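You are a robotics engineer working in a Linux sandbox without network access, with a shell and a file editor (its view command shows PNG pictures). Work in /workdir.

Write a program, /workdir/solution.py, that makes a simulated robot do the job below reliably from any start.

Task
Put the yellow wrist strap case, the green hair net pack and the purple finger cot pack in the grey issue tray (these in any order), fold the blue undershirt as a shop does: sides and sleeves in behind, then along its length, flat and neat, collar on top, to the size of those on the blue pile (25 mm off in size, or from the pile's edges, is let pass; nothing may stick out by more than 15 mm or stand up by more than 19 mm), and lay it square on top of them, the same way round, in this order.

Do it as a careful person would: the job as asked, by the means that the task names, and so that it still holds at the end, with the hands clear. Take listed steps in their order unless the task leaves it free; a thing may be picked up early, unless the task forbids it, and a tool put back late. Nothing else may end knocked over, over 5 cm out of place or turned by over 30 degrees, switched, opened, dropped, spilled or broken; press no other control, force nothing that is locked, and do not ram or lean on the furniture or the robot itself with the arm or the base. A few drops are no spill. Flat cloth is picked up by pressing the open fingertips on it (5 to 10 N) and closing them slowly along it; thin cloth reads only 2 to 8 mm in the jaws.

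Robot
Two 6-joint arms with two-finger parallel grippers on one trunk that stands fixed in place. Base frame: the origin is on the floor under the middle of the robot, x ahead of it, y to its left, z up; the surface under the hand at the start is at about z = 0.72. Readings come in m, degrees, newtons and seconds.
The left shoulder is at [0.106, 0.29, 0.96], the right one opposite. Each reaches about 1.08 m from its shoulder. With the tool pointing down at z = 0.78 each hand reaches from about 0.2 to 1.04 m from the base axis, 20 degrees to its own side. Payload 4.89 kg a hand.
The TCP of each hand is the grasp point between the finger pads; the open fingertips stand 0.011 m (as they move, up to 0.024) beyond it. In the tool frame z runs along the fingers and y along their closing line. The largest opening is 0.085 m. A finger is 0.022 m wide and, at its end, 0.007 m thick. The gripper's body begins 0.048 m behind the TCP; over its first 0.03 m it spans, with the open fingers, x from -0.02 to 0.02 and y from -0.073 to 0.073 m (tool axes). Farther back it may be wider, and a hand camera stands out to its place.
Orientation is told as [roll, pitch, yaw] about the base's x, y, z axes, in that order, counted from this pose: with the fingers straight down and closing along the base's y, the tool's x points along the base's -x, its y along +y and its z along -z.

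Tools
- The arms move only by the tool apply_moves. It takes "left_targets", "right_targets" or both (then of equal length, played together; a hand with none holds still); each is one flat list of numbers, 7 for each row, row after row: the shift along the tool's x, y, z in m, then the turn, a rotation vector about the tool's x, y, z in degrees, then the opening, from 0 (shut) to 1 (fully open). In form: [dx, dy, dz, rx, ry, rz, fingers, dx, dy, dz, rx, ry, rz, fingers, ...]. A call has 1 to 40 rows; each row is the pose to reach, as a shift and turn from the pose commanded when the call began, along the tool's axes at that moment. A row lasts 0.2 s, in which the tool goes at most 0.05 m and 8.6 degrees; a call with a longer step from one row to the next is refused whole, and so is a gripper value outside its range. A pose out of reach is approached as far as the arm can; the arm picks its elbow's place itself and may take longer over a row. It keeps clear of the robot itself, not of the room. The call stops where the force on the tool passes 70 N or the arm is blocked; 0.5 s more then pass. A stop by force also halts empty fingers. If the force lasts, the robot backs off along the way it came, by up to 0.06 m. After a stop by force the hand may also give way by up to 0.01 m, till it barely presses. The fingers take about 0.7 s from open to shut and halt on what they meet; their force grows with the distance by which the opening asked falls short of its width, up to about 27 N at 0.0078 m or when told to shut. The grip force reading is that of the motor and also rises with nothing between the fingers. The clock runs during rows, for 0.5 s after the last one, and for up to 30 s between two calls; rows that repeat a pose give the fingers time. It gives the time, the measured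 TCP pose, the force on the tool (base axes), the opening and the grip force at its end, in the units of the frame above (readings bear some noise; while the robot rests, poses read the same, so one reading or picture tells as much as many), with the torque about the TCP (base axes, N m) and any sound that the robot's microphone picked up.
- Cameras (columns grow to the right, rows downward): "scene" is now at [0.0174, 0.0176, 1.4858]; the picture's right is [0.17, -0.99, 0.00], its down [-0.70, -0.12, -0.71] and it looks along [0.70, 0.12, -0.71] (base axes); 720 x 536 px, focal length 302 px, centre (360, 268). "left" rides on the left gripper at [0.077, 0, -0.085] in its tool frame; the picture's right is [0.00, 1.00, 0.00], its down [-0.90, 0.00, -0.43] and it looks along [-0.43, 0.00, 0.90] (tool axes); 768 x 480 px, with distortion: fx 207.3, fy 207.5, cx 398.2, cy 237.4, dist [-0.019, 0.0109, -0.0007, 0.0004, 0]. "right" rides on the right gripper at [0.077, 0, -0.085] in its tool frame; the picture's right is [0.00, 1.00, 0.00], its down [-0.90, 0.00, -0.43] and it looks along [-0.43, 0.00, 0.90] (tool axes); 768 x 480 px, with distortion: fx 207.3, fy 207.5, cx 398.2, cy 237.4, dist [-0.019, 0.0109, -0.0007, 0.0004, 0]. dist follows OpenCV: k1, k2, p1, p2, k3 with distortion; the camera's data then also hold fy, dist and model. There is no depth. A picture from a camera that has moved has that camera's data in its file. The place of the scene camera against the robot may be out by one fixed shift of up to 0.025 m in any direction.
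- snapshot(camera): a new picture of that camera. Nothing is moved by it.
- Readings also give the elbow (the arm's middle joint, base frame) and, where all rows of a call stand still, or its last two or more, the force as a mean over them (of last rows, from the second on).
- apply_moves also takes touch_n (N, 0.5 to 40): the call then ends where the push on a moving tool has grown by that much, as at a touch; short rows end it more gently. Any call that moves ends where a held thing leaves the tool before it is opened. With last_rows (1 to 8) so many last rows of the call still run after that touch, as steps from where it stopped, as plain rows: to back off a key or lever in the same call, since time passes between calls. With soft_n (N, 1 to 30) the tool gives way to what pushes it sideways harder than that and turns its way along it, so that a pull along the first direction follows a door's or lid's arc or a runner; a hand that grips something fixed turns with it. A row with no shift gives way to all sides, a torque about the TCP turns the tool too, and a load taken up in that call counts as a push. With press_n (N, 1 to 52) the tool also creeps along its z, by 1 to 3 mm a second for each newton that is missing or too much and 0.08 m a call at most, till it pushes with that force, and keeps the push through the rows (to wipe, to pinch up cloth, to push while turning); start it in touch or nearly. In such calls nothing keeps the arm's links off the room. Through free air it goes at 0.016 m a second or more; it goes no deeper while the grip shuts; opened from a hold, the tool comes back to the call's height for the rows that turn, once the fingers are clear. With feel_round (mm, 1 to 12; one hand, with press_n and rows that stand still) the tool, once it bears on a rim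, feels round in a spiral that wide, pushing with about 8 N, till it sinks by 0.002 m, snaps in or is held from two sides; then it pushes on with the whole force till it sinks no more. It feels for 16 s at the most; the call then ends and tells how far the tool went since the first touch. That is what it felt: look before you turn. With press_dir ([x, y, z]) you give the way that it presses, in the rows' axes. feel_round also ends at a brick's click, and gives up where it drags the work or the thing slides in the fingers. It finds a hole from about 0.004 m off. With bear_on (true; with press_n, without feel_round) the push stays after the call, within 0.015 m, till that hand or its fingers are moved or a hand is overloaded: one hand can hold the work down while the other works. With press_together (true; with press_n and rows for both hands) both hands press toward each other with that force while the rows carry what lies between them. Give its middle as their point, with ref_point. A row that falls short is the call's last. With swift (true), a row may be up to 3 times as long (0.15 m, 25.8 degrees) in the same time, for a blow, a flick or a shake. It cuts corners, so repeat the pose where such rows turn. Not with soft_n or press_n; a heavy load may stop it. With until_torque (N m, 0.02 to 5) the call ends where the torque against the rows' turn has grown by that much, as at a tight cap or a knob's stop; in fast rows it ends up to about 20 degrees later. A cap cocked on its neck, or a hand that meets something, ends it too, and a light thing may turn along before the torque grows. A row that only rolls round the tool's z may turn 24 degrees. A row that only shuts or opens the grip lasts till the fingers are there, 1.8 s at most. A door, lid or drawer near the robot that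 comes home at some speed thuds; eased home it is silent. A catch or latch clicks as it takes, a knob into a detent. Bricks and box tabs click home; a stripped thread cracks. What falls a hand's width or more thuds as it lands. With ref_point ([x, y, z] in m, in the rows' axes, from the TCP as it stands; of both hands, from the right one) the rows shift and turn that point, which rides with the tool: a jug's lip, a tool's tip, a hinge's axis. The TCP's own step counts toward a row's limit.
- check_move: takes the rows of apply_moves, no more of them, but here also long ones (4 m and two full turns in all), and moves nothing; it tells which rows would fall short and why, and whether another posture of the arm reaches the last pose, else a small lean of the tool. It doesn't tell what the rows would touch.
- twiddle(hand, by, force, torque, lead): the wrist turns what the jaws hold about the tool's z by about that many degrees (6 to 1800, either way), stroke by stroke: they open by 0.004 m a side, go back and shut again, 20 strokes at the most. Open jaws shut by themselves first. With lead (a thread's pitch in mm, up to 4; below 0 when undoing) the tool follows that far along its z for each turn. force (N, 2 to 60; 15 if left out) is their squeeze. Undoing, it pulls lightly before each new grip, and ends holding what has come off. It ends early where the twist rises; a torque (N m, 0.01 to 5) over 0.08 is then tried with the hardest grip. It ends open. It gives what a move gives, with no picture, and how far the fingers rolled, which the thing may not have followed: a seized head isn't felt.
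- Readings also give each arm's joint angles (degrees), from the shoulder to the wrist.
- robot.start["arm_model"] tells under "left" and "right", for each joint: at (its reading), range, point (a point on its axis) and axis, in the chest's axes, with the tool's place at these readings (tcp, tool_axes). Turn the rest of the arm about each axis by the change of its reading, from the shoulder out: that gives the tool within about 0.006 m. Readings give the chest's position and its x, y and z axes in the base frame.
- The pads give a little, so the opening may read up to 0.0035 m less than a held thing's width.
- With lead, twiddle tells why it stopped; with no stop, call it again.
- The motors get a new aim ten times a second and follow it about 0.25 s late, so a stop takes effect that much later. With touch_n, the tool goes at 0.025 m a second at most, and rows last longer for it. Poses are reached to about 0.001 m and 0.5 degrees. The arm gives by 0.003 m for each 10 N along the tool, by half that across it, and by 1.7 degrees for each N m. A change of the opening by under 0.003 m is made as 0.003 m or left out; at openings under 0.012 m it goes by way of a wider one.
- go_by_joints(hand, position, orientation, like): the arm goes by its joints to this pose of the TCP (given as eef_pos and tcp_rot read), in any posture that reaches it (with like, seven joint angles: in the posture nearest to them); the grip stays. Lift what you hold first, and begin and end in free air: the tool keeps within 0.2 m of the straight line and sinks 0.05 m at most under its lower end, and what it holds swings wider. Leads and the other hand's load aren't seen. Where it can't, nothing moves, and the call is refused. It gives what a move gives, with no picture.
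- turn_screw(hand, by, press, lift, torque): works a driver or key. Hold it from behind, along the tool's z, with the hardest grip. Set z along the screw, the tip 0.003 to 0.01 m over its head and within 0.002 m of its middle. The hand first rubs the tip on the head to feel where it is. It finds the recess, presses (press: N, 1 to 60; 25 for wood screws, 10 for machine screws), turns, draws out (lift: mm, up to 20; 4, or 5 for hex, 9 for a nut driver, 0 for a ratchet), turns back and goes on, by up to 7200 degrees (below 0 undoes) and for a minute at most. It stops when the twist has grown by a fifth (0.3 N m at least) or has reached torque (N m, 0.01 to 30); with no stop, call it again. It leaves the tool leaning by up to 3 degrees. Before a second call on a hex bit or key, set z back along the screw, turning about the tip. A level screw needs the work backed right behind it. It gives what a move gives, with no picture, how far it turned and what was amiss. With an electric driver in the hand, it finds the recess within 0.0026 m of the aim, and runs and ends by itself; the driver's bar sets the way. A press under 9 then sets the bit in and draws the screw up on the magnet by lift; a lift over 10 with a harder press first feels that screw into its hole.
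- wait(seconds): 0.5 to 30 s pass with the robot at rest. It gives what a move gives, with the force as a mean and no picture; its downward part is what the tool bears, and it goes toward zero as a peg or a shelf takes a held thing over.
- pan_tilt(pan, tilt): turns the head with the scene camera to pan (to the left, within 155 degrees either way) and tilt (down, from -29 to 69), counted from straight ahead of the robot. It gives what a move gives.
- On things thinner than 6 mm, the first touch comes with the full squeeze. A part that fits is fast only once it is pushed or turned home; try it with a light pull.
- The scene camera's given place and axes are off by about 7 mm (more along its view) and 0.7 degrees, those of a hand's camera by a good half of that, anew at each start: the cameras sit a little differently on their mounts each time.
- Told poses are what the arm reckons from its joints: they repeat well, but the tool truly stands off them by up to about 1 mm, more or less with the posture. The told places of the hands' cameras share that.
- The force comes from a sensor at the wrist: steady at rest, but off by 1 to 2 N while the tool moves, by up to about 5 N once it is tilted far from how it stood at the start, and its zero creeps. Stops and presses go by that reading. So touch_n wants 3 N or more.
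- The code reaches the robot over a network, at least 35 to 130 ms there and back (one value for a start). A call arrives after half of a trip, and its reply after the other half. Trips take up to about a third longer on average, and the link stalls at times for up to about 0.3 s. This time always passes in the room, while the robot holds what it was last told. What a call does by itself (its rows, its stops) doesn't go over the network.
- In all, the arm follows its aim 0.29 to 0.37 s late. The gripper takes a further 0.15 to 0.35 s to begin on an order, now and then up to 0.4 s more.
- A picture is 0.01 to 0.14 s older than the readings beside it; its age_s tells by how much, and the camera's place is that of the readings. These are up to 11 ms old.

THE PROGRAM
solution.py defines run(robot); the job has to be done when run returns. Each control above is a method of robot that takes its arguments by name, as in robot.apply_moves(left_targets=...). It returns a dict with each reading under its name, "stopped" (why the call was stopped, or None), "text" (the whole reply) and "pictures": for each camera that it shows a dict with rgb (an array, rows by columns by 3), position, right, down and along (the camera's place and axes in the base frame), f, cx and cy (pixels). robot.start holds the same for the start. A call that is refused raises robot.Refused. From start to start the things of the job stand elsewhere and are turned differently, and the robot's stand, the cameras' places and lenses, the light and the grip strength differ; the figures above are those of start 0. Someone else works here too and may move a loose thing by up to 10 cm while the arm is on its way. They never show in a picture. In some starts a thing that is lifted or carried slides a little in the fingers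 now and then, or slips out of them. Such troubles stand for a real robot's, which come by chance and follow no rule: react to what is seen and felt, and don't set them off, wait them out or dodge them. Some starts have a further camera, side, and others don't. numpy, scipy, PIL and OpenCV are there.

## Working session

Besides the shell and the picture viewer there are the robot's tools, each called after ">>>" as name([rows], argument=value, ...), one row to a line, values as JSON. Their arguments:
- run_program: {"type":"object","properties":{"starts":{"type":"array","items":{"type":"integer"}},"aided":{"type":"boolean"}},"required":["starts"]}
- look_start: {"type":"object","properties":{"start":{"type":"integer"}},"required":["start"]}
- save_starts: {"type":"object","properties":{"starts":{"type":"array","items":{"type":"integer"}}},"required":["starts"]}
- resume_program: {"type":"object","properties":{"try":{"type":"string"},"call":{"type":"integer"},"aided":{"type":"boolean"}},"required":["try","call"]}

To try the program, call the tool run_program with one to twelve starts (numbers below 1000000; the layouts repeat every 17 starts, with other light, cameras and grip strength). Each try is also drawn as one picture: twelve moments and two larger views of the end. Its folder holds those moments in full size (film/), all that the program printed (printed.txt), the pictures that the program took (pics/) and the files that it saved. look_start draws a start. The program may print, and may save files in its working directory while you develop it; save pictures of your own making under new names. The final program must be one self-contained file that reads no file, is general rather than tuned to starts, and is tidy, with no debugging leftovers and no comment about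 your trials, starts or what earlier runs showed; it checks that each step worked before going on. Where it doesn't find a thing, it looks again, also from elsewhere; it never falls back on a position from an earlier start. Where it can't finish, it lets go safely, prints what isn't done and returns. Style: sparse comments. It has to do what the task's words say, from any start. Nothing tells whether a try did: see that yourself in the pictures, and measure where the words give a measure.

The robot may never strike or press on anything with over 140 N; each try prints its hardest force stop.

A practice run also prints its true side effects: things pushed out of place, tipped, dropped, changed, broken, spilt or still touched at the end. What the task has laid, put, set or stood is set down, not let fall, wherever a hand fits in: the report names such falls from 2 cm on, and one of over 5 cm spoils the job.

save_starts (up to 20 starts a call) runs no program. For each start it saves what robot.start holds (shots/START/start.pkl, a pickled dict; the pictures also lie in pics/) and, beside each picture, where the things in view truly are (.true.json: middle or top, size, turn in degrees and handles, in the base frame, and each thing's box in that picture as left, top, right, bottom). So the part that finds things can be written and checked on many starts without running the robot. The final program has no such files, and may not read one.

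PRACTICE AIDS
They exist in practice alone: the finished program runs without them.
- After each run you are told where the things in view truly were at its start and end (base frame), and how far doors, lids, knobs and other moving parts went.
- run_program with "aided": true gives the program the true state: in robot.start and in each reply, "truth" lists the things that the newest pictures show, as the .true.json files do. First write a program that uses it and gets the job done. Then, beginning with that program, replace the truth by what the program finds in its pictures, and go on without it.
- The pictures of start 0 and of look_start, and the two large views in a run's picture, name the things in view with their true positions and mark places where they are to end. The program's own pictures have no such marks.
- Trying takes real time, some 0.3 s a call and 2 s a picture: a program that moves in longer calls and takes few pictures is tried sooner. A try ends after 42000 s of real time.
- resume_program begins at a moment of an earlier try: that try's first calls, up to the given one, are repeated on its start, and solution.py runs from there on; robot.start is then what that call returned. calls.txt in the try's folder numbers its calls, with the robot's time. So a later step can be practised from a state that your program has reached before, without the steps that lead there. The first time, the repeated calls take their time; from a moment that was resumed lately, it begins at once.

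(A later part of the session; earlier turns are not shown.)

```bash
cd /workdir && cat parts/b_see.py
```

```text
# ---------------------------------------------------------------- pictures

# Ranges of ln(B/R) and of ln(G/sqrt(RB)) after white balance.
HUES = {
    "blue": ((0.25, 1.3), (-0.16, 0.2)),
    "yellow": ((-9.0, -0.55), (0.05, 9.0)),
    "green": ((-0.4, 9.0), (0.24, 9.0)),
    "purple": ((0.0, 9.0), (-9.0, -0.22)),
}
PACKS = ("yellow", "green", "purple")
PACK_HEIGHT, TRAY_HEIGHT, TRAY_FLOOR = 0.028, 0.035, 0.004
TOP_SEAM = 0.33
BALL = np.vstack([CUBE / 3 ** 0.5, np.eye(3), -np.eye(3)]) * 1.2


def disc(radius):
    return cv2.getStructuringElement(cv2.MORPH_ELLIPSE, (2 * radius + 1,) * 2)


def grown(mask, radius):
    return cv2.dilate(mask.astype(np.uint8), disc(radius)) > 0


def opened(mask, radius):
    return cv2.morphologyEx(mask.astype(np.uint8), cv2.MORPH_OPEN, disc(radius)) > 0


def blobs(mask, least):
    """The connected parts of at least that many pixels, the largest first."""
    count, labels, stats, _ = cv2.connectedComponentsWithStats(mask.astype(np.uint8))
    order = sorted(range(1, count), key=lambda i: -stats[i, cv2.CC_STAT_AREA])
    return [labels == i for i in order if stats[i, cv2.CC_STAT_AREA] >= least]


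def border(mask):
    contours, _ = cv2.findContours(mask.astype(np.uint8), cv2.RETR_EXTERNAL, cv2.CHAIN_APPROX_NONE)
    return max(contours, key=cv2.contourArea)[:, 0]


def hull(points):
    return points[cv2.convexHull(points.astype(np.float32), returnPoints=False)[:, 0]]


def outside(polygon, points):
    """How far the points lie outside a convex, counter-clockwise polygon."""
    sides = np.roll(polygon, -1, axis=0) - polygon
    normals = sides[:, ::-1] * [1, -1] / np.linalg.norm(sides, axis=1, keepdims=True).clip(1e-9)
    return (points @ normals.T - (polygon * normals).sum(axis=1)).max(axis=-1)


class Box:
    """Stands on the table; its length runs along the heading `yaw`."""

    def __init__(self, x, y, yaw, length, width, height):
        self.xy, self.yaw, self.length, self.width, self.height = np.array([x, y]), yaw, length, width, height

    @classmethod
    def around(cls, points, height):
        (x, y), (a, b), yaw = cv2.minAreaRect((points * 1000).astype(np.float32))
        return cls(x / 1000, y / 1000, wrap(yaw + 90 * (b > a), 180), max(a, b) / 1000, min(a, b) / 1000, height)

    def placed(self, xy, yaw):
        return Box(*xy, yaw, self.length, self.width, self.height)

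    def point(self, along, aside):
        return self.xy + along * direction(self.yaw) + aside * direction(self.yaw + 90)

    def corners(self):
        return np.array([self.point(a * self.length / 2, b * self.width / 2) for a, b, _ in CUBE[:4]])

    def outside(self, points):
        return outside(self.corners(), np.asarray(points)[..., :2])

    def shadow(self, eye):
        """What the box hides of the table from that eye."""
        foot = self.corners()
        return hull(np.vstack([foot, eye[:2] + (foot - eye[:2]) * eye[2] / (eye[2] - self.height)]))


class Camera:
    """A picture and the place it was taken from; `shift` and `spin`, in the camera's axes, correct that place."""

    def __init__(self, arms, name, picture, shift=np.zeros(3), spin=np.zeros(3)):
        self.arms, self.name, self.picture = arms, name, picture
        self.rgb = cv2.GaussianBlur(np.float32(picture["rgb"]), (0, 0), 0.6) + 2
        self.axes = np.array([picture[k] for k in ("right", "down", "along")]) @ arms.frame
        self.eye = arms.local(picture["position"]) + shift @ self.axes
        self.axes = Rotation.from_rotvec(spin).as_matrix().T @ self.axes

    def project(self, points):
        c = self.picture
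        q = (points - np.float32(self.eye)) @ np.float32(self.axes.T)
        x, y = (np.clip(q[..., i] / q[..., 2].clip(0.003), -6, 6) for i in (0, 1))
        k1, k2, p1, p2, k3 = [0.0] * 5 if c.get("dist") is None else c["dist"]
        r = np.minimum(x * x + y * y, 6)
        x, y = x * k + 2 * p1 * x * y + p2 * (r + 2 * x * x), y * k + 2 * p2 * x * y + p1 * (r + 2 * y * y)
        return np.stack([c["f"] * x + c["cx"], (c.get("fy") or c["f"]) * y + c["cy"]], -1).astype(np.float32)

    def mount_error(self):
        """The shift that makes the outline of the hand's own open fingertips fit its picture."""
        pose = self.arms.measured(self.name)
        half, tip = pose.width / 2, tip_drop(TOOL_DOWN, pose.width)
        pad = np.array([[0.011, half + 0.007, tip], [0.011, half, tip], [-0.011, half, tip],
                        [-0.011, half, tip - 0.035]])
        rim = np.linspace(pad[:-1], pad[1:], 8, axis=1)[:, 1:-1]
        rim = pose.p + np.vstack([rim, rim * [1, -1, 1]]) @ pose.axes.T
        sides = self.project(rim[:, -1]) - self.project(rim[:, 0])
        normals = np.array([across(unit(v)) * (1 if i < 3 else -1) for i, v in enumerate(sides)])
        slope = np.dstack(np.gradient(cv2.GaussianBlur(np.sqrt(self.rgb.max(axis=2)), (0, 0), 1.2))[::-1])
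        best = np.zeros(3)
        for step in (0.0015, 0.0003):
            shifts = best + np.mgrid[-7:8, -7:8, -7:8].reshape(3, -1).T * step
            pixels = self.project(rim.reshape(-1, 3) - (shifts @ self.axes)[:, None])
            rise = cv2.remap(slope, pixels, None, cv2.INTER_LINEAR) * np.repeat(normals, rim.shape[1], axis=0)
            best = shifts[rise.sum(axis=(1, 2)).argmax()]
        return best

    def robot_mask(self):
        mask = np.zeros(self.rgb.shape[:2], np.uint8)
        solids = []
        for hand in HANDS:
            pose = self.arms.measured(hand)
            slack = 0.0 if hand == self.name else 0.008 if self.name in HANDS else 0.03
            solids += pose.solids(slack)
            balls = self.arms.balls(hand, pose)
            for ball in [] if balls is None else balls[:60 if hand == self.name else 90]:
                solids.append(ball[:3] + BALL * (ball[3] + slack))
        for solid in solids:
            if (solid.mean(axis=0) - self.eye) @ self.axes[2] > 0.01:
                cv2.fillConvexPoly(mask, hull(self.project(solid)).astype(np.int32), 1)
        return mask


class View:
    """A picture, redrawn as a map of the table, or of the plane at the height `floor`."""

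    def __init__(self, camera, x=(-0.1, 0.76), y=(-1.0, 0.8), step=0.002, floor=0.0):
        self.camera, self.eye, self.step = camera, camera.eye - floor * UP, step
        self.corner = np.array([x[0], y[0]])
        self.grid = np.stack(np.meshgrid(np.arange(*x, step), np.arange(*y, step)), -1).astype(np.float32)
        pixels = camera.project(np.insert(self.grid, 2, floor, axis=2))
        self.seen = cv2.remap(1 - camera.robot_mask(), pixels, None, cv2.INTER_NEAREST) > 0
        rgb = cv2.remap(camera.rgb, pixels, None, cv2.INTER_LINEAR, borderMode=cv2.BORDER_REPLICATE)
        bright = rgb[::4, ::4][self.seen[::4, ::4]]
        if len(bright) < 100:
            raise Trouble(f"the {camera.name} camera does not see the table")
        bright = bright[bright.min(axis=1) >= np.percentile(bright.min(axis=1), 65)]
        self.rgb = rgb / np.median(bright, axis=0)
        red, green, blue = cv2.split(np.log(cv2.GaussianBlur(self.rgb, (0, 0), 0.7)))
        self.cool, self.verdant = blue - red, green - (red + blue) / 2
        self.light = self.rgb.mean(axis=2)

    def mask(self, colour):
        (a, b), (c, d) = HUES[colour]
        return self.seen & (a < self.cool) & (self.cool < b) & (c < self.verdant) & (self.verdant < d) & (self.light > 0.1)

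    def sample(self, image, points):
        cells = (np.asarray(points) - self.corner) / self.step
        return ndimage.map_coordinates(np.float32(image), np.moveaxis(cells[..., ::-1], -1, 0), order=1)

    def behind(self, xy, height):
        """Where on the map a point at that height shows."""
        return self.eye[:2] + (xy - self.eye[:2]) / (1 - height / self.eye[2])

    def before(self, xy, height):
        return self.eye[:2] + (xy - self.eye[:2]) * (1 - height / self.eye[2])

    def outline(self, mask):
        """The mask's border on the table, and where it is a true edge of the thing."""
        cells = border(mask)
        return self.corner + cells * self.step, ~grown(~self.seen, 2)[cells[:, 1], cells[:, 0]]

    def covered_by(self, box, margin):
        return outside(box.shadow(self.eye), self.grid) < margin

    def fit_box(self, mask, height):
        """The box whose outline the mask shows, and the misfit."""
        solid = cv2.fillConvexPoly(np.zeros(mask.shape, np.uint8), hull(np.argwhere(mask)[:, ::-1]), 1)
        points, true = self.outline((solid > 0) & self.seen)
        if true.mean() < 0.85:
            return None, math.inf
        guess = Box.around(self.before(points, height / 2), height)

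        def misfit(values):
            return outside(Box(*values, height).shadow(self.eye), points[true][::2]) + self.step / 2

        fit = min((optimize.least_squares(misfit, start, loss="soft_l1", f_scale=0.002,
                                          x_scale=[1, 1, 1000, 1, 1], max_nfev=30)
                   for start in ([*guess.xy, guess.yaw + spin, guess.length, guess.width]
                                 for spin in (0, 45, 90, -45))), key=lambda fit: fit.cost)
        return Box.around(Box(*fit.x, height).corners(), height), float(np.abs(fit.fun).mean())

    def sharpen(self, box, image, reach):
        """Moves each side of the box's top to where the image rises most steeply outward."""
        offsets, fits = np.arange(-reach, reach, 0.0005), []
        for yaw in box.yaw + np.arange(-5, 5.1, 0.5):
            strength, ends = 0.0, []
            for k, (size, span) in enumerate([(box.length, box.width), (box.width, box.length)] * 2):
                normal = direction(yaw + 90 * k)
                side = box.xy + np.linspace(-0.4, 0.4, 25)[:, None] * span * across(normal)
                points = self.behind(side + (size / 2 + offsets)[:, None, None] * normal, box.height)
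                rise = ndimage.gaussian_filter1d(self.sample(image, points), 2, axis=0, order=1)
                rise = (rise * (self.sample(self.seen, points).min(axis=0) > 0.5)).mean(axis=1) - 1e-6 * np.abs(offsets)
                strength += rise.max()
                ends.append(size / 2 + offsets[rise.argmax()])
            xy = box.xy + (direction(yaw) * (ends[0] - ends[2]) + direction(yaw + 90) * (ends[1] - ends[3])) / 2
            fits.append((strength, Box(*xy, yaw, ends[0] + ends[2], ends[1] + ends[3], box.height)))
        return max(fits, key=lambda fit: fit[0])[1]


def find_edge(view, headings):
    """A table's edge: its strength, the heading of its inward normal and its offset along that."""
    things = grown(opened(view.mask("blue"), 2), 8)
    level = cv2.GaussianBlur(np.where(view.seen & ~things, view.rgb.min(axis=2), np.nan), (0, 0), 1.2)
    slope = np.nan_to_num(np.stack(np.gradient(level)[::-1], -1))
    strong = np.linalg.norm(slope, axis=2) > 0.006
    points, slope = view.grid[strong], slope[strong]
    best = (0.0, None, None)
    for angle in headings:
        depth, rise = points @ direction(angle), slope @ direction(angle)
        votes = ndimage.gaussian_filter1d(np.histogram(depth, 2000, (-1, 1), weights=rise)[0], 3)
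        best = max(best, (votes.max(), angle, votes.argmax() / 1000 - 0.9995), key=lambda b: b[0])
    return best


def find_pack(view, colour):
    mask = view.mask(colour) & (view.grid[..., 0] > (0.007 if colour == "green" else -0.05))
    for blob in blobs(grown(mask, 2), 0.0008 / view.step ** 2)[:3]:
        box, misfit = view.fit_box(blob & mask, PACK_HEIGHT)
        if misfit < 0.004 and 0.055 < box.length < 0.11 and 0.018 < box.width < 0.068:
            return box
    return None


def find_tray(view):
    table = cv2.medianBlur(np.uint8(np.where(view.seen & (view.grid[..., 0] > 0), view.light, 1).clip(0, 2) * 120), 151)
    dark = view.seen & (view.light * 120 < 0.6 * table) & (view.grid[..., 0] > 0.01)
    for colour in HUES:
        dark &= ~grown(opened(view.mask(colour), 2), 8 if colour == "blue" else 2) & ~view.mask(colour)
    dark = opened(dark, 1)
    for blob in blobs(grown(dark, 3), 1500)[:5]:
        box, misfit = view.fit_box(blob & dark, TRAY_HEIGHT)
        if misfit < 0.006 and 0.17 < box.length < 0.26 and 0.11 < box.width < 0.18:
            return view.sharpen(box, np.log(np.minimum(view.rgb.max(axis=2), 0.85)), 0.02)
    return None


def find_pile(view, height, near=None):
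    """The pile's top shirt, headed toward its collar."""
    blue = view.mask("blue") & (not near or view.covered_by(near, 0.03))
    fits = [view.fit_box(grown(blob, 4) & blue, height) for blob in blobs(opened(ndimage.binary_fill_holes(blue), 8), 10000)]
    box, misfit = min(fits + [(None, math.inf)], key=lambda fit: fit[1])
    if misfit > 0.004:
        return None
    rough = np.abs(ndimage.gaussian_laplace(view.light, 1.5))
    patch = np.mgrid[0.012:0.06:0.002, -0.06:0.06:0.002].reshape(2, -1).T
    ends = np.array([[box.point(end * (box.length / 2 - a), b) for a, b in patch] for end in (1, -1)])
    marks = view.sample(rough, view.behind(ends, height)).mean(axis=1)
    box.yaw = wrap(box.yaw + 180 * marks.argmax())
    return box


class Outline:
    """The outline of the shirt on the table, clockwise."""

    def __init__(self, view, pile):
        parts = blobs(opened(view.mask("blue"), 1) & ~view.covered_by(pile, 0.014), 0.015 / view.step ** 2)
        if not parts:
            raise Trouble("the shirt is not to be seen")
        self.view, self.mask = view, ndimage.binary_fill_holes(parts[0])
        points, true = view.outline(self.mask)
        self.points = view.before(ndimage.gaussian_filter1d(points, 1, axis=0, mode="wrap"), 0.004)[true]
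        if len(self.points) < 100:
            raise Trouble("the shirt is hidden")

    def extreme(self, angle):
        return self.points[(self.points @ direction(angle)).argmax()]

    def inward(self, point, radius=0.05):
        """The heading from a point of the outline into the cloth."""
        near = self.mask & (np.linalg.norm(self.view.grid - point, axis=2) < radius)
        return heading(self.view.grid[near].mean(axis=0) - point)

    def edge(self, point, angle):
        """Where the outline is last crossed on the way from a point along a heading."""
        way, offsets = direction(angle), self.points - point
        ahead = offsets[np.abs(offsets @ across(way)) < 0.005] @ way
        if not len(ahead):
            raise Trouble("an edge of the shirt is not to be seen")
        return point + ahead.max() * way

    def inside(self, point, inward, depth):
        """The place that deep inside the edge which runs by the point."""
        return self.edge(point + 0.05 * inward, heading(-inward)) + depth * inward

    def shoulders(self):
        """The near and far corner beside the collar, once both sides are folded in."""
        top = self.extreme(90)[1]
        x = self.points[self.points[:, 1] > top - 0.1, 0].mean()
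        sides = np.array([self.edge(np.array([x, top - 0.08]), angle) for angle in (180, 0)])
        end = np.array([self.edge(point, 90) for point in np.linspace(*sides, 24)[2:-2]])
        return np.c_[sides[:, 0], np.polyval(np.polyfit(*end.T, 1), sides[:, 0]) - 0.016]

    def onward(self, angle):
        """The outline from its corner toward that heading on, and how far it has got from there."""
        points = np.roll(self.points, -(self.points @ direction(angle)).argmax(), axis=0)
        return points, np.maximum.accumulate(np.linalg.norm(points - points[0], axis=1))

    def is_hem(self, angle):
        """Whether a long straight edge begins at the corner toward that heading."""
        points, reach = self.onward(angle)
        edge = points[reach < 0.42] - points[0]
        return reach[-1] > 0.42 and np.abs(edge @ across(unit(edge[-1]))).max() < 0.016

    def sleeve(self, angle):
        """The tip of the sleeve that points along the heading, and the end of its top seam at the neck."""
        points, reach = self.onward(angle)
        options = [i for i in np.flatnonzero(np.abs(reach - TOP_SEAM + 0.02) < 0.065) if i < len(points) - 12]
        if not options:
            raise Trouble("no sleeve lies spread out")
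        neck = max(options, key=lambda i: (points[i] - points[i - 12]) @ across(unit(points[i + 12] - points[i - 12])))
        bulge = (points[:neck] - points[0]) @ across(unit(points[neck] - points[0]))
        if bulge.min() < -0.02 or bulge.max() > 0.05:
            raise Trouble("no sleeve lies spread out")
        return points[0], points[neck]


class Relief:
    """Heights over the pile's top, from pictures taken side by side; the cells run along and across the pile."""

    STEP = 0.00125

    def __init__(self, cameras, pile):
        self.cells = np.moveaxis(np.mgrid[-0.23:0.23:self.STEP, -0.19:0.19:self.STEP], 0, -1)
        xy = np.float32(pile.point(self.cells[..., :1], self.cells[..., 1:]))
        blur = lambda image, sigma: cv2.GaussianBlur(image, (0, 0), sigma)
        layers = [np.dstack([np.log(np.float32(c.picture["rgb"]).mean(axis=2) + 2), 1 - c.robot_mask()]) for c in cameras]

        def likeness(height):
            grains = []
            for camera, layer in zip(cameras, layers):
                pixels = camera.project(np.insert(xy, 2, pile.height + height, axis=2))
                grey, seen = cv2.split(cv2.remap(layer, pixels, None, cv2.INTER_CUBIC))
                grain = (blur(grey, 0.8) - blur(grey, 3)) * (blur(seen, 3) > 0.99)
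                grains.append(grain / np.sqrt(blur(grain ** 2, 3) + 1e-6))
            return blur(sum(a * b for a, b in itertools.combinations(grains, 2)), 5)

        heights = np.arange(-0.03, 0.08, 0.002)
        scores = ndimage.gaussian_filter1d(np.array([likeness(h) for h in heights]), 0.7, axis=0)
        self.height = heights[cv2.medianBlur(np.uint8(scores.argmax(axis=0)), 13)]
        self.cloth = (scores.max(axis=0) > 0.5) & (self.height > 0.005)
        for view in (View(camera, *(pile.xy[:, None] + 0.4 * SPAN)) for camera in cameras):
            self.cloth &= view.sample(view.mask("blue") | ~view.seen, view.behind(xy, pile.height + self.height[..., None])) > 0.5
        parts = blobs(opened(self.cloth, 4), 0.03 / self.STEP ** 2)
        if not parts:
            raise Trouble("the shirt is not to be seen on the pile")
        self.cloth = parts[0]
        grey = cv2.remap(layers[1][..., 0], cameras[1].project(np.dstack([xy, pile.height + self.height])), None, cv2.INTER_LINEAR)
        chest = (np.abs(self.cells - [-0.02, 0]) < [0.06, 0.08]).all(axis=2)
        self.printed = (cv2.morphologyEx(blur(grey, 1), cv2.MORPH_BLACKHAT, disc(12))[chest] > 0.2).mean() > 0.025

    def lumps(self, limit):
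        """The places that stand higher than that, the highest first."""
        height, found = self.height * ~grown(~self.cloth, 4), []
        while height.max() > limit:
            found.append(self.cells[np.unravel_index(cv2.blur(height, (3, 3)).argmax(), height.shape)])
            height[np.linalg.norm(self.cells - found[-1], axis=2) < 0.045] = 0
        return found

    def bounds(self, part=True):
        """The cloth's least and greatest place along and across the pile."""
        return np.percentile(self.cells[self.cloth & part], (0.3, 99.7), axis=0)
```

```bash
cd /workdir && cat parts/d_bench.py; diff parts_bak_061/f_shirt.py parts/f_shirt.py | head -150
```

```text
# ---------------------------------------------------------------- the bench

EYE = np.array([0.077, 0.0, -0.085])
LOOK_LEANS = (10, -5, 20, 30, 40, 50)
TRAY_LEANS = (0, 15, 28, 38, 46)


class Bench:
    """Finds the table, the tray and the pile, and points the cameras."""

    def __init__(self, robot):
        self.robot, self.arms = robot, Arms(robot)
        self.mount = {h: [Camera(self.arms, h, robot.start["pictures"][h]).mount_error()] for h in HANDS}
        self.left_end = self.tray = self.pile = None

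    def look(self, name, **window):
        picture = self.robot.snapshot(camera=name)["pictures"][name]
        return View(Camera(self.arms, name, picture, *self.mount.get(name, ())), **window)

    def calibrate(self, hand, xy, height=0.4):
        """Finds the tilt of a hand's camera from two pictures of one place, taken a third of a turn apart."""
        arms, maps = self.arms, []
        turns = [tool(arms.bearing(hand, xy) + spin) for spin in (-60, 60)]
        poses = [Pose(at(xy, height) - axes @ EYE, axes, JAW) for axes in turns]
        if not all(arms.reaches(hand, pose) for pose in poses):
            return
        for pose in poses:
            arms.travel({hand: pose})
            arms.level(1)
            arms.play()
            view = self.look(hand, x=xy[0] + SPAN * 0.18, y=xy[1] + SPAN * 0.18, step=0.001)
            maps.append(np.float32(ndimage.gaussian_laplace(view.light, 3) * ~grown(~view.seen, 12)))
        moved = (np.array(cv2.minMaxLoc(cv2.matchTemplate(maps[0], maps[1][25:-25, 25:-25], cv2.TM_CCORR))[3]) - 25) / 1000
        error = turns[1][:, :2] @ np.linalg.solve((turns[0] - turns[1])[:2, :2], moved)
        spin, camera = np.cross(UP, error) / pose.p[2], view.camera
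        self.mount[hand] = [self.mount[hand][0] + camera.axes @ np.cross(spin, camera.eye - pose.p), camera.axes @ spin]

    def vantage(self, hand, xy, height=0.44, leans=LOOK_LEANS, other=None):
        """A pose from which the hand's camera has xy in the part of its picture that is free of fingers."""
        arms = self.arms
        for lean in leans:
            for yaw in (0, arms.bearing(hand, xy)):
                axes = tool(yaw, lean)
                eye = at(xy - direction(yaw) * height * math.tan(math.radians(lean + 10)), height)
                pose = Pose(eye - axes @ EYE, axes, JAW)
                if arms.reaches(hand, pose) and arms.gap({hand: pose, OTHER[hand]: other or arms.pose(OTHER[hand])}, False) > 0.018:
                    return pose
        raise Trouble(f"the {hand} camera cannot be brought to look at {np.round(xy, 2)}")

    def look_at(self, hand, xy, height=0.44, leans=LOOK_LEANS, alone=False, **window):
        """Looks with a hand's camera; with `alone`, the other hand goes out of the way."""
        goals = {OTHER[hand]: self.resting(OTHER[hand])} if alone else {}
        goals[hand] = self.vantage(hand, np.array(xy), height, leans, goals.get(OTHER[hand]))
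        self.arms.travel(goals)
        self.arms.level(1)
        self.arms.play()
        return self.look(hand, **window)

    def resting(self, hand):
        base = self.arms.base[hand][:2]
        way = np.array([0.1, self.left_end - (0.25 if hand == "left" else 1.15)]) - base
        xy = base + unit(way) * np.clip(norm(way), 0.45, 0.55)
        return Pose(at(xy, 0.33), tool(heading(way), 10), JAW)

    def find_table(self):
        arms = self.arms
        for name in ("right", "left", "scene"):
            view = self.look(name, x=(-0.1, 1.1), y=(-0.9, 0.7))
            strength, angle, depth = find_edge(view, np.arange(-70, 70, 0.5))
            if strength > 12:
                break
        else:
            raise Trouble("the table's edge is not to be seen")
        arms.set_frame(arms.origin + at(direction(angle) * depth, 0), turn(UP, angle))
        self.find_ends(("right", "scene", "left"), (0.3, 0.9))

    def find_ends(self, names, y):
        strength, _, offset = max(find_edge(self.look(name, x=(0.0, 0.6), y=y), [-90]) for name in names)
        if strength < 3:
            raise Trouble("the table's left end is not to be seen")
        self.left_end, self.arms.walls = -offset, WALL_GAP * SPAN - offset - [TABLE_WIDTH, 0]

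    def find_pile(self):
        arms = self.arms
        arms.travel({"left": self.resting("left")})
        for xy in ([0.3, self.left_end - 1.0], [0.4, self.left_end - 1.1], [0.35, self.left_end - 0.8]):
            pile = find_pile(self.look_at("right", xy, 0.55), 0.05)
            if pile:
                break
        else:
            raise Trouble("the pile is not to be seen")
        axes = tool(arms.bearing("right", pile.xy))
        arms.travel({"right": Pose(at(pile.point(-0.05, 0), 0.12), axes, 0.03)})
        arms.play()
        arms.move("right", by=-0.09 * UP, speed=0.2)
        arms.play(touch_n=3)
        pile.height = arms.measured("right").p[2] - tip_drop(axes, 0.03)
        arms.move("right", by=0.06 * UP)
        self.pile = pile
        self.calibrate("right", pile.point(-0.1, 0.07))
        self.calibrate("left", np.array([min(0.1, arms.base["left"][0] + 0.75), self.left_end - 0.29]))
        self.find_ends(["left"], self.left_end + SPAN * 0.08)
        self.measure_pile()

    def measure_pile(self):
        for height in (0.44, 0.55):
            pile = find_pile(self.look_at("right", self.pile.xy + [0.06, 0], height, alone=True), self.pile.height, self.pile)
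            if pile:
                self.pile = pile
                return
        raise Trouble("the pile cannot be measured")


# ---------------------------------------------------------------- packs

class Packs:
    """Puts the three packs in the tray."""

    def __init__(self, bench):
        self.bench, self.arms = bench, bench.arms
        self.area = np.array([0.28, bench.left_end - 0.27])
        self.hand = min(HANDS, key=lambda h: norm(self.area - self.arms.base[h][:2]))
        self.found, self.home = {}, None

    def take_stock(self):
        """Finds the tray and the packs that are not in it, or that lie in the way of the others there."""
        bench, tray, stowed, astray, self.found = self.bench, None, set(), {}, {}
        for offset, height in (([0, 0], 0.46), ([0.15, 0], 0.36), ([-0.1, 0], 0.33), ([0.05, -0.15], 0.4)):
            view = bench.look_at(self.hand, self.area + offset, height, y=(bench.left_end - 0.8, bench.left_end))
            tray = find_tray(view) or tray
            for colour in set(PACKS) - stowed:
                if tray and (view.mask(colour) & (tray.outside(view.before(view.grid, 0.03)) < -0.008)).sum() > 60:
                    stowed.add(colour)
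                pack = find_pack(view, colour)
                if pack and tray and tray.outside(pack.corners()).max() > 0.01:
                    self.found[colour] = pack
                elif pack and tray and norm(pack.xy - self.slot(colour, tray)) > 0.015:
                    astray[colour] = pack
            missing = [colour + " pack" for colour in PACKS if colour not in stowed | set(self.found)]
            if not missing:
                bench.tray, self.found = tray, self.found and (astray or self.found)
                return
        raise Trouble("not to be seen: " + (", ".join(missing) if tray else "the tray"))

    def stow(self):
        bench, other = self.bench, OTHER[self.hand]
        self.arms.travel({other: bench.vantage(other, self.area - [0, 0.45]) if other == "right" else bench.resting(other)})
        for _ in range(14):
            self.take_stock()
            if not self.found:
                return
            self.measure_tray()
            ready = [colour for colour in self.found if self.plan(colour)]
            if ready:
                self.carry(max(ready, key=self.room))
            elif not self.bring_tray_near():
                raise Trouble("a pack or its place in the tray is out of reach")
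        raise Trouble("the packs do not stay in the tray")

    def room(self, colour):
        """Free space for the fingers beside a pack."""
        pack = self.found[colour]
        others = [box for name, box in self.found.items() if name != colour]
        sides = [pack.point(a, b) for a in SPAN * 0.015 for b in SPAN * pack.width / 2]
        return min(np.abs(box.outside(sides)).min() for box in others + [self.bench.tray])

    def slot(self, colour, tray):
        """The widest pack lies in the tray's near half, the others side by side behind it."""
        return tray.point(*{"yellow": (-0.048, 0.005), "green": (0.046, 0.0262), "purple": (0.047, -0.0312)}[colour])

    @staticmethod
    def hold(xy, yaw, lean, width, cant=0.0):
        axes = turn(at(direction(yaw), 0), cant) @ tool(yaw, lean)
        return Pose(at(xy, 0.019 + abs(cant) / 4000) - 0.012 * axes[:, 2], axes, width)

    def within_reach(self, pose):
        return all(self.arms.reaches(self.hand, pose.but(by=UP * z)) for z in (-0.01, 0.1))

    def plan(self, colour):
        """The grip's yaw and cant at the pack, its yaw at the tray and its lean; None if there is none."""
        pack, tray = self.found[colour], self.bench.tray
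        for cant, lean in itertools.product((0, 12, -12), (0, 12, -12, 22, -25, -35)):
            options = []
            for pick, place in itertools.product((pack.yaw, pack.yaw + 180), (tray.yaw, tray.yaw + 180)):
                poses = [self.hold(pack.xy, pick, lean, JAW, cant), self.hold(self.slot(colour, tray), place, lean, JAW)]
                rolls = [self.arms.roll(self.hand, pose) for pose in poses]
                if all(map(self.within_reach, poses)):
                    options.append((abs(rolls[0] - rolls[1]) + abs(rolls[0]) / 2, pick, cant, place, lean))
            if options:
                return min(options)[1:]
        return None

    def pick(self, colour):
        arms, hand = self.arms, self.hand
        for _ in range(3):
            pack, plan = self.found[colour], self.plan(colour)
            if not plan:
                return None
            yaw, cant, place, lean = plan
            pose = self.hold(pack.xy, yaw, lean, JAW, cant)
            arms.travel({hand: pose.but(by=-0.085 * pose.axes[:, 2])})
            arms.level(1)
            arms.play()
            view = self.bench.look(hand, x=pack.xy[0] + SPAN * 0.17, y=pack.xy[1] + SPAN * 0.17, step=0.001)
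            seen = find_pack(view, colour)
            if not seen:
                return None
            self.found[colour] = seen
            if norm(seen.xy - pack.xy) < 0.015 and abs(wrap(seen.yaw - yaw, 180)) < 12:
                break
        else:
            return None
        opening = min(JAW, seen.width + 2 * np.clip(self.room(colour) - 0.014, 0.005, 0.012))
        pose = self.hold(seen.xy, yaw + wrap(seen.yaw - yaw, 180), lean, opening, cant)
        arms.go({hand: pose.but(by=0.028 * UP)}, 0.2, rows=3)
        arms.play()
        arms.go({hand: pose}, 0.2)
        if arms.play(touch_n=6):
            arms.move(hand, by=0.05 * UP)
            return self.nudge(colour)
        arms.move(hand, width=seen.width - 0.004)
        arms.move(hand, rows=1)
        arms.play()
        return (place, lean) if arms.squeezes(hand) else self.let_go(opening)

    def let_go(self, opening):
        self.arms.move(self.hand, width=opening)
        self.arms.move(self.hand, rows=1)
        self.arms.move(self.hand, by=0.06 * UP, speed=0.15)
        self.arms.play()

    def carry(self, colour):
        arms, hand, bench = self.arms, self.hand, self.bench
        grip = self.pick(colour)
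        if not grip:
            return
        origin, opening = arms.pose(hand), arms.width(hand) + 0.007
        goal = self.hold(self.slot(colour, bench.tray), *grip, origin.width).but(by=TRAY_FLOOR * UP)
        arms.move(hand, by=0.046 * UP, speed=0.15)
        for place in (goal, origin):
            arms.move(hand, rows=1)
            arms.go({hand: place.but(at(place.p, origin.p[2] + 0.046))}, 0.24)
            if arms.play() or not arms.squeezes(hand):
                break
            if place is goal and self.tray_moved():
                continue
            arms.move(hand, by=at(-self.slide(colour, place), 0))
            arms.move(hand, at(arms.pose(hand).p, place.p[2] + 0.005), speed=0.2)
            if not arms.play(touch_n=3):
                arms.move(hand, by=-0.005 * UP)
                break
            if place is origin or arms.pose(hand).p[2] < place.p[2] + 0.02:
                arms.move(hand, by=-0.003 * UP)
                break
            arms.move(hand, at(place.p, origin.p[2] + 0.046))
        self.let_go(opening)

    def slide(self, colour, place):
        """How far the pack that hangs over its place has slid in the fingers."""
        pack, xy, along = self.found[colour], (place.p + 0.012 * place.axes[:, 2])[:2], unit(place.axes[:2, 0])
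        view = self.bench.look(self.hand, x=xy[0] + SPAN * 0.1, y=xy[1] + SPAN * 0.1, step=0.001, floor=0.046)
        seen = view.grid[opened(view.mask(colour), 2)] @ along
        due = Box(*xy, heading(along), pack.length, pack.width, PACK_HEIGHT).shadow(view.eye) @ along
        return along * (np.clip(seen.max() - due.max(), -0.03, 0.03) if len(seen) else 0.0)

    def nudge(self, colour):
        """Slides a pack that the fingers cannot get around, with their tips on its top."""
        arms, hand, pack, tray = self.arms, self.hand, self.found[colour], self.bench.tray
        others = [box for box in (*self.found.values(), tray) if box is not pack]
        way = pack.xy - min(others, key=lambda box: box.outside(pack.xy)).xy
        if tray.outside(pack.xy) < 0:
            way = self.slot(colour, tray) - pack.xy
        poses = [self.hold(pack.xy, arms.bearing(hand, pack.xy), lean, 0.012) for lean in (0, 15, 30)]
        pose = next((pose for pose in poses if arms.reaches(hand, pose.but(by=0.1 * UP))), poses[-1])
        arms.travel({hand: pose.but(by=0.07 * UP)})
        arms.play()
        arms.go({hand: pose.but(by=0.01 * UP)}, 0.2)
        if arms.play(touch_n=3):
            arms.move(hand, by=-0.001 * UP)
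            arms.move(hand, by=at(unit(way) * min(norm(way), 0.03), 0), speed=0.05)
        arms.move(hand, by=0.05 * UP)

    def tray_moved(self):
        """Whether the other hand's camera sees bare table where the tray's floor should be."""
        tray = self.bench.tray
        view = self.bench.look(OTHER[self.hand], y=(tray.xy[1] - 0.6, tray.xy[1] + 0.2))
        bare = opened(view.seen & (view.light > 0.8), 10)
        return (bare & (tray.outside(view.grid) < -0.005)).sum() * view.step ** 2 > 0.0015

    def rim(self, tray, lean):
        """The fingers astride the tray's right wall."""
        axes = tool(tray.yaw, lean)
        return Pose(at(tray.point(0.034 - tray.length / 2, 0.0015 - tray.width / 2), 0.012 + tip_drop(axes, 0)), axes, 0.028)

    def lean_for(self, *trays, leans=TRAY_LEANS):
        return next((lean for lean in leans
                     if all(self.arms.reaches(self.hand, self.rim(tray, lean).but(by=z * UP))
                            for tray in trays for z in (0, 0.06))), None)

    def bring_tray_near(self):
        tray = self.bench.tray
        spots = sorted(itertools.product(np.arange(0.3, 0.55, 0.01), self.bench.left_end - np.arange(0.14, 0.35, 0.02)),
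                       key=lambda xy: norm(xy - tray.xy))
        for place in (tray.placed(xy, self.arms.bearing(self.hand, xy)) for xy in spots):
            clear = all(place.outside(pack.corners()).min() > 0.03 for pack in self.found.values())
            slots = [self.slot(colour, place) + 0.015 for colour in PACKS]
            if clear and all(self.within_reach(self.hold(xy, place.yaw, 22, JAW)) for xy in slots):
                return self.move_tray(place)
        return False

    def parking(self):
        """A place for the tray that leaves the table's front part to the shirt."""
        tray = self.bench.tray
        places = (tray.placed([x, self.bench.left_end - 0.15], 0) for x in np.arange(0.66, tray.xy[0], -0.01))
        return next((place for place in places if self.lean_for(tray, place, leans=TRAY_LEANS[:-1]) is not None), tray)

    def measure_tray(self):
        bench, xy = self.bench, self.bench.tray.xy
        bench.tray = find_tray(bench.look_at(self.hand, xy, 0.3, x=(0.1, 0.79), y=xy[1] + SPAN * 0.25)) or bench.tray
        return bench.tray

    def move_tray(self, goal):
        arms, hand, bench = self.arms, self.hand, self.bench
        for _ in range(4):
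            tray = self.measure_tray()
            lean = self.lean_for(tray, goal)
            if lean is None or norm(tray.xy - goal.xy) < 0.015 and abs(tray.yaw - goal.yaw) < 8:
                break
            pose = self.rim(tray, lean)
            arms.travel({hand: pose.but(by=0.06 * UP)})
            arms.go({hand: pose.but(by=0.03 * UP)}, 0.2)
            arms.play()
            arms.go({hand: pose}, 0.2)
            if not arms.play(touch_n=5):
                arms.move(hand, width=0.0)
                arms.play()
            if 0.0008 < arms.width(hand) < 0.008:
                arms.go({hand: self.rim(goal, lean).but(width=0.0, by=0.001 * UP)}, 0.12)
                self.home, bench.tray = self.home or tray, goal
            self.let_go(pose.width)
        return norm(bench.tray.xy - goal.xy) < 0.03
6,7c6,7
< HANG = 0.61
< NECK_TO_FOLD, FLAP = 0.058, 0.1
---
> HANG = 0.7
> NECK_TO_FOLD, FLAP, HEM_GRIP = 0.058, 0.1, 0.032
44c44,45
<         hands.haul({hand: hands.carrying(hand, [0.2, start, HANG + 0.15], -60 * side)}, 0.5)
---
>         brush = min(0.31, abs(end - start))
>         hands.haul({hand: hands.carrying(hand, [0.2, start, HANG + 0.06], -60 * side)}, 0.5)
47,48c48,49
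<         hands.haul({hand: hands.carrying(hand, [0.2, start + 0.03 * side, HANG], -60 * side)}, 0.3)
<         hands.haul({hand: hands.carrying(hand, [0.2, end, HANG - 0.4], -90 * side)}, 0.3)
---
>         for way, z, yaw in ((0.03, HANG + 0.01, 60), (brush, HANG - 0.11, 75), (abs(end - start), HANG - 0.12 + brush - abs(end - start), 90)):
>             hands.haul({hand: hands.carrying(hand, [0.2, start + way * side, z], -yaw * side)}, 0.3)
87c88
<             corner = self.outline("right", [0.2, self.pile_y + 0.16], 0.36).extreme(-140)
---
>             corner = self.outline("right", [0.2, self.pile_y + 0.26], 0.36).extreme(-140)
180c181
<         length = norm(shoulders.mean(axis=0) - (hands.tip("left") + hands.tip("right"))[:2] / 2) - 0.024
---
>         length = norm(shoulders.mean(axis=0) - (hands.tip("left") + hands.tip("right"))[:2] / 2) - HEM_GRIP
184c185
<             middle = shoulders.mean(axis=0) - (0.024 + (1 - part) * length) * across(line)
---
>             middle = shoulders.mean(axis=0) - (HEM_GRIP + (1 - part) * length) * across(line)
199c200
<         hands.wipe_off(HANDS, np.array([0.0, 0.045, -0.008]))
---
>         hands.wipe_off(HANDS, np.array([0.0, 0.045, -0.007]))
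223a225,241
>     def push_pile(self, yaw, size):
>         """Pushes on a side of the lowest shirt with the open fingertips, along that heading."""
>         arms, pile, way = self.arms, self.bench.pile, direction(yaw)
>         distance = (self.pile_home - pile.xy) @ way
>         if distance < 0.012:
>             return
>         poses = [Pose(at(pile.xy - (size / 2 + 0.035) * way, 0.009) - tip_drop(TOOL_DOWN, JAW) * axes[:, 2], axes, JAW)
>                  for axes in (turn(at(-across(way), 0), lean) @ tool(wrap(yaw - 45, 180) + 45) for lean in (30, 20, 10))]
>         pose = next((pose for pose in poses if arms.reaches("right", pose.but(by=0.14 * UP))), poses[-1])
>         arms.travel({"left": self.bench.resting("left"), "right": pose.but(by=0.14 * UP)})
>         arms.go({"right": pose}, 0.24)
>         arms.move("right", by=at((distance + 0.028) * way, 0), speed=0.12)
>         arms.move("right", by=at(-0.02 * way, 0))
>         arms.move("right", by=0.14 * UP)
>         arms.play()
>         pile.xy = pile.xy + distance * way
> 
225,240c243,253
<         """Pushes on the lowest shirt's near and left side, with the open fingertips."""
<         arms, pile = self.arms, self.bench.pile
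<         for yaw, size in ((pile.yaw - 90, pile.width), (pile.yaw, pile.length)):
<             way = direction(yaw)
<             distance = (self.pile_home - pile.xy) @ way
<             if distance > 0.012:
<                 poses = [Pose(at(pile.xy - (size / 2 + 0.035) * way, 0.009) - tip_drop(TOOL_DOWN, JAW) * axes[:, 2], axes, JAW)
<                          for axes in (turn(at(-across(way), 0), lean) @ tool(wrap(yaw - 45, 180) + 45) for lean in (30, 20, 10))]
<                 pose = next((pose for pose in poses if arms.reaches("right", pose.but(by=0.14 * UP))), poses[-1])
<                 arms.travel({"left": self.bench.resting("left"), "right": pose.but(by=0.14 * UP)})
<                 arms.go({"right": pose}, 0.24)
<                 arms.move("right", by=at((distance + 0.028) * way, 0), speed=0.12)
<                 arms.move("right", by=at(-0.02 * way, 0))
<                 arms.move("right", by=0.14 * UP)
<                 arms.play()
<                 pile.xy = pile.xy + distance * way
---
>         pile = self.bench.pile
>         for _ in range(3):
>             if norm(self.pile_home - pile.xy) < 0.03:
>                 return
>             self.push_pile(pile.yaw - 90, pile.width)
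>             self.push_pile(pile.yaw, pile.length)
>             view = self.bench.look_at("right", pile.xy + [0.06, 0], 0.5)
>             blue = ndimage.binary_fill_holes(view.mask("blue") & view.covered_by(pile, 0.06))
>             for blob in blobs(opened(blue, 8), 10000)[:1]:
>                 pile.xy = Box.around(view.before(view.grid[blob], pile.height), pile.height).xy
>         raise Trouble("the pile does not follow the hand")
249,251c262,264
<         along = across(unit(shoulders[1] - shoulders[0]))
<         missing = HANDS
<         for depth in (0.036, 0.048, 0.06):
---
>         shoulders, missing = shirt.shoulders(), HANDS
>         along = direction(packet.yaw % 180)
>         for depth in (0.042, 0.052, 0.062):
260c273
<         goals = np.array([pile.point(v @ along + 0.008, -v @ across(along)) for v in grips - packet.xy])
---
>         goals = np.array([pile.point(v @ along + 0.02, -v @ across(along)) for v in grips - packet.xy])
285c298
<         hands.wipe_off(["right"], at(0.05 * direction(pile.yaw - 8), -0.004))
---
>         hands.wipe_off(["right"], at(0.05 * direction(pile.yaw - 8), -0.008))
300,312d312
<     def stroke(self, start, end):
<         """Strokes lightly over the folded shirt, between places given along and across the pile."""
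<         arms, pile = self.arms, self.bench.pile
<         way = pile.point(*end) - pile.point(*start)
<         poses = [self.hands.carrying("right", at(pile.point(*place), pile.height), wrap(heading(way), 180),
<                                      -20 * unit(way), 0.015) for place in (start, end)]
<         if all(poses):
<             start, end = (pose.but(at(pose.p, tip_drop(pose.axes, pose.width) + pile.height + 0.012)) for pose in poses)
<             arms.travel({"right": start.but(by=0.05 * UP)})
<             arms.go({"right": start}, 0.15)
<             arms.go({"right": end}, 0.15)
<             arms.move("right", by=0.05 * UP)
< 
346a347
>         self.push_pile_home()
360a362
>         self.push_pile_home()
```

```bash
cd /workdir/dev && ls ../runs | tail -25; cat hm.py; cat tr.sh; cat st.py; sh tr.sh 062 200; python hm.py 062_40,062_52,062_43,062_44 2>&1 | tail
```

```text
057_start34
058_start34
059_start34
060_start34
061_start34
062_start40
062_start42
062_start43
062_start44
062_start49
062_start50
062_start52
062_start56
063_start40
063_start45
063_start46
063_start47
063_start48
063_start51
063_start52
063_start53
063_start54
063_start55
063_start58
063_start59
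"""hm.py runs: trailing end and spread hem"""
from lib import *
import re
ims=[]
for r in sys.argv[1].split(','):
    txt=open(rundir(r)+'/log.txt').read()
    for st,i in (('take_diagonal',0),('fold_far_side',1)):
        t=txt.split('STAGE '+st)[1] if 'STAGE '+st in txt else ''; k=re.findall(r'snap v(\d+)',t)
        if len(k)<=i: ims.append(np.zeros((9,9,3),np.uint8)); continue
        c=getcam((r,int(k[i]))); y=c.b.pile.corners()[:,1].max(); w=re.findall(r'\|l.* w(0\.00\d*) \|r.*w(0\.00\d*) ',t)[:1]
        v=View(c,x=(0,0.3),y=(y+0.05,y+0.4),step=0.001,floor=0.006) if not i else View(c,x=(0.05,0.53),y=(y,y+0.56),step=0.0016,floor=0.006)
        ims.append(show(v,[],c.tag+' '+str(w),pts=[v.behind(p[:2],p[2]-c.eye[2]+v.eye[2]) for p in c.keys]))
mont(ims,'/workdir/v/b.png',4 if len(ims)<=16 else 6,scale=1.1 if len(ims)<=16 else 0.9)
for d in ../runs/$1_start*; do echo "== ${d##*start} $(tail -1 $d/log.txt | cut -c1-24)"; grep -E 'TROUBLE|FAIL|^gaps' $d/log.txt | sed -E 's/(fold_and_lay|g|attempt|_nosmooth|run|do|_spyfal):[0-9]+ //g' | cut -c1-${2:-260}; done
"""st.py runs stage n [skip] [scale]: n snaps from that stage on, a row a run"""
from lib import *
import re
ims=[]; n=int(sys.argv[3]); A=sys.argv[4:]+['','']; skip=int(A[0] or 0)
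for r in sys.argv[1].split(','):
    txt=open(rundir(r)+'/log.txt').read(); K=re.findall(r'snap v(\d+)',txt.split('STAGE '+sys.argv[2],1)[1])[skip:skip+n]
    for k in K:
        c=getcam((r,int(k)))
        if c.name=='scene':
            u=c.project(np.array([0.25,c.b.pile.corners()[:,1].max()+0.36,0.05])); f=c.picture['f']; im=cv2.getRectSubPix(cv2.resize(np.ascontiguousarray(c.picture['rgb'][...,::-1]),None,fx=450/f,fy=450/f),(450,310),tuple((u*450/f).tolist())); cv2.putText(im,c.tag,(4,16),0,0.5,(0,255,255),1)
        else:
            y=c.b.pile.corners()[:,1].max(); v=View(c,x=(-0.06,0.56),y=(y,y+0.9)); im=show(v,[],c.tag,pts=[v.behind(p[:2],p[2]) for p in c.keys if p[2]<0.2])
        ims.append(im)
    ims+=[np.zeros((9,9,3),np.uint8)]*(n-len(K))
mont(ims,'/workdir/v/b.png',n if n>3 else 6,scale=float(A[1] or 0.65))
== 40 #97 [2393s t=232.2] 2 |l
TROUBLE Trouble the shirt does not lie at its full length fold_far_side:1399
TROUBLE Trouble no sleeve lies spread out take_neck:1374 sleeve:638
== 42 #124 [3341s t=329.8] 2 |
TROUBLE Trouble the folded shirt does not lie flat smooth:1613
== 43 #125 [3477s t=338.5] 2 |
== 44 #118 [2936s t=301.2] 2 |
== 49 #119 [3135s t=324.6] 2 |
== 50 #123 [3547s t=331.7] 2 |
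TROUBLE Trouble the folded shirt does not match the pile's edges smooth:1611
== 52 #104 [2642s t=249.7] 2 |
TROUBLE Trouble the hands do not hold the shirt by its ends fold_far_side:1405 stretch:1240
TROUBLE Trouble no sleeve lies spread out take_neck:1374 sleeve:638
== 56 #123 [3320s t=320.7] 2 |
TROUBLE Trouble the folded shirt does not match the pile's edges smooth:1611
```

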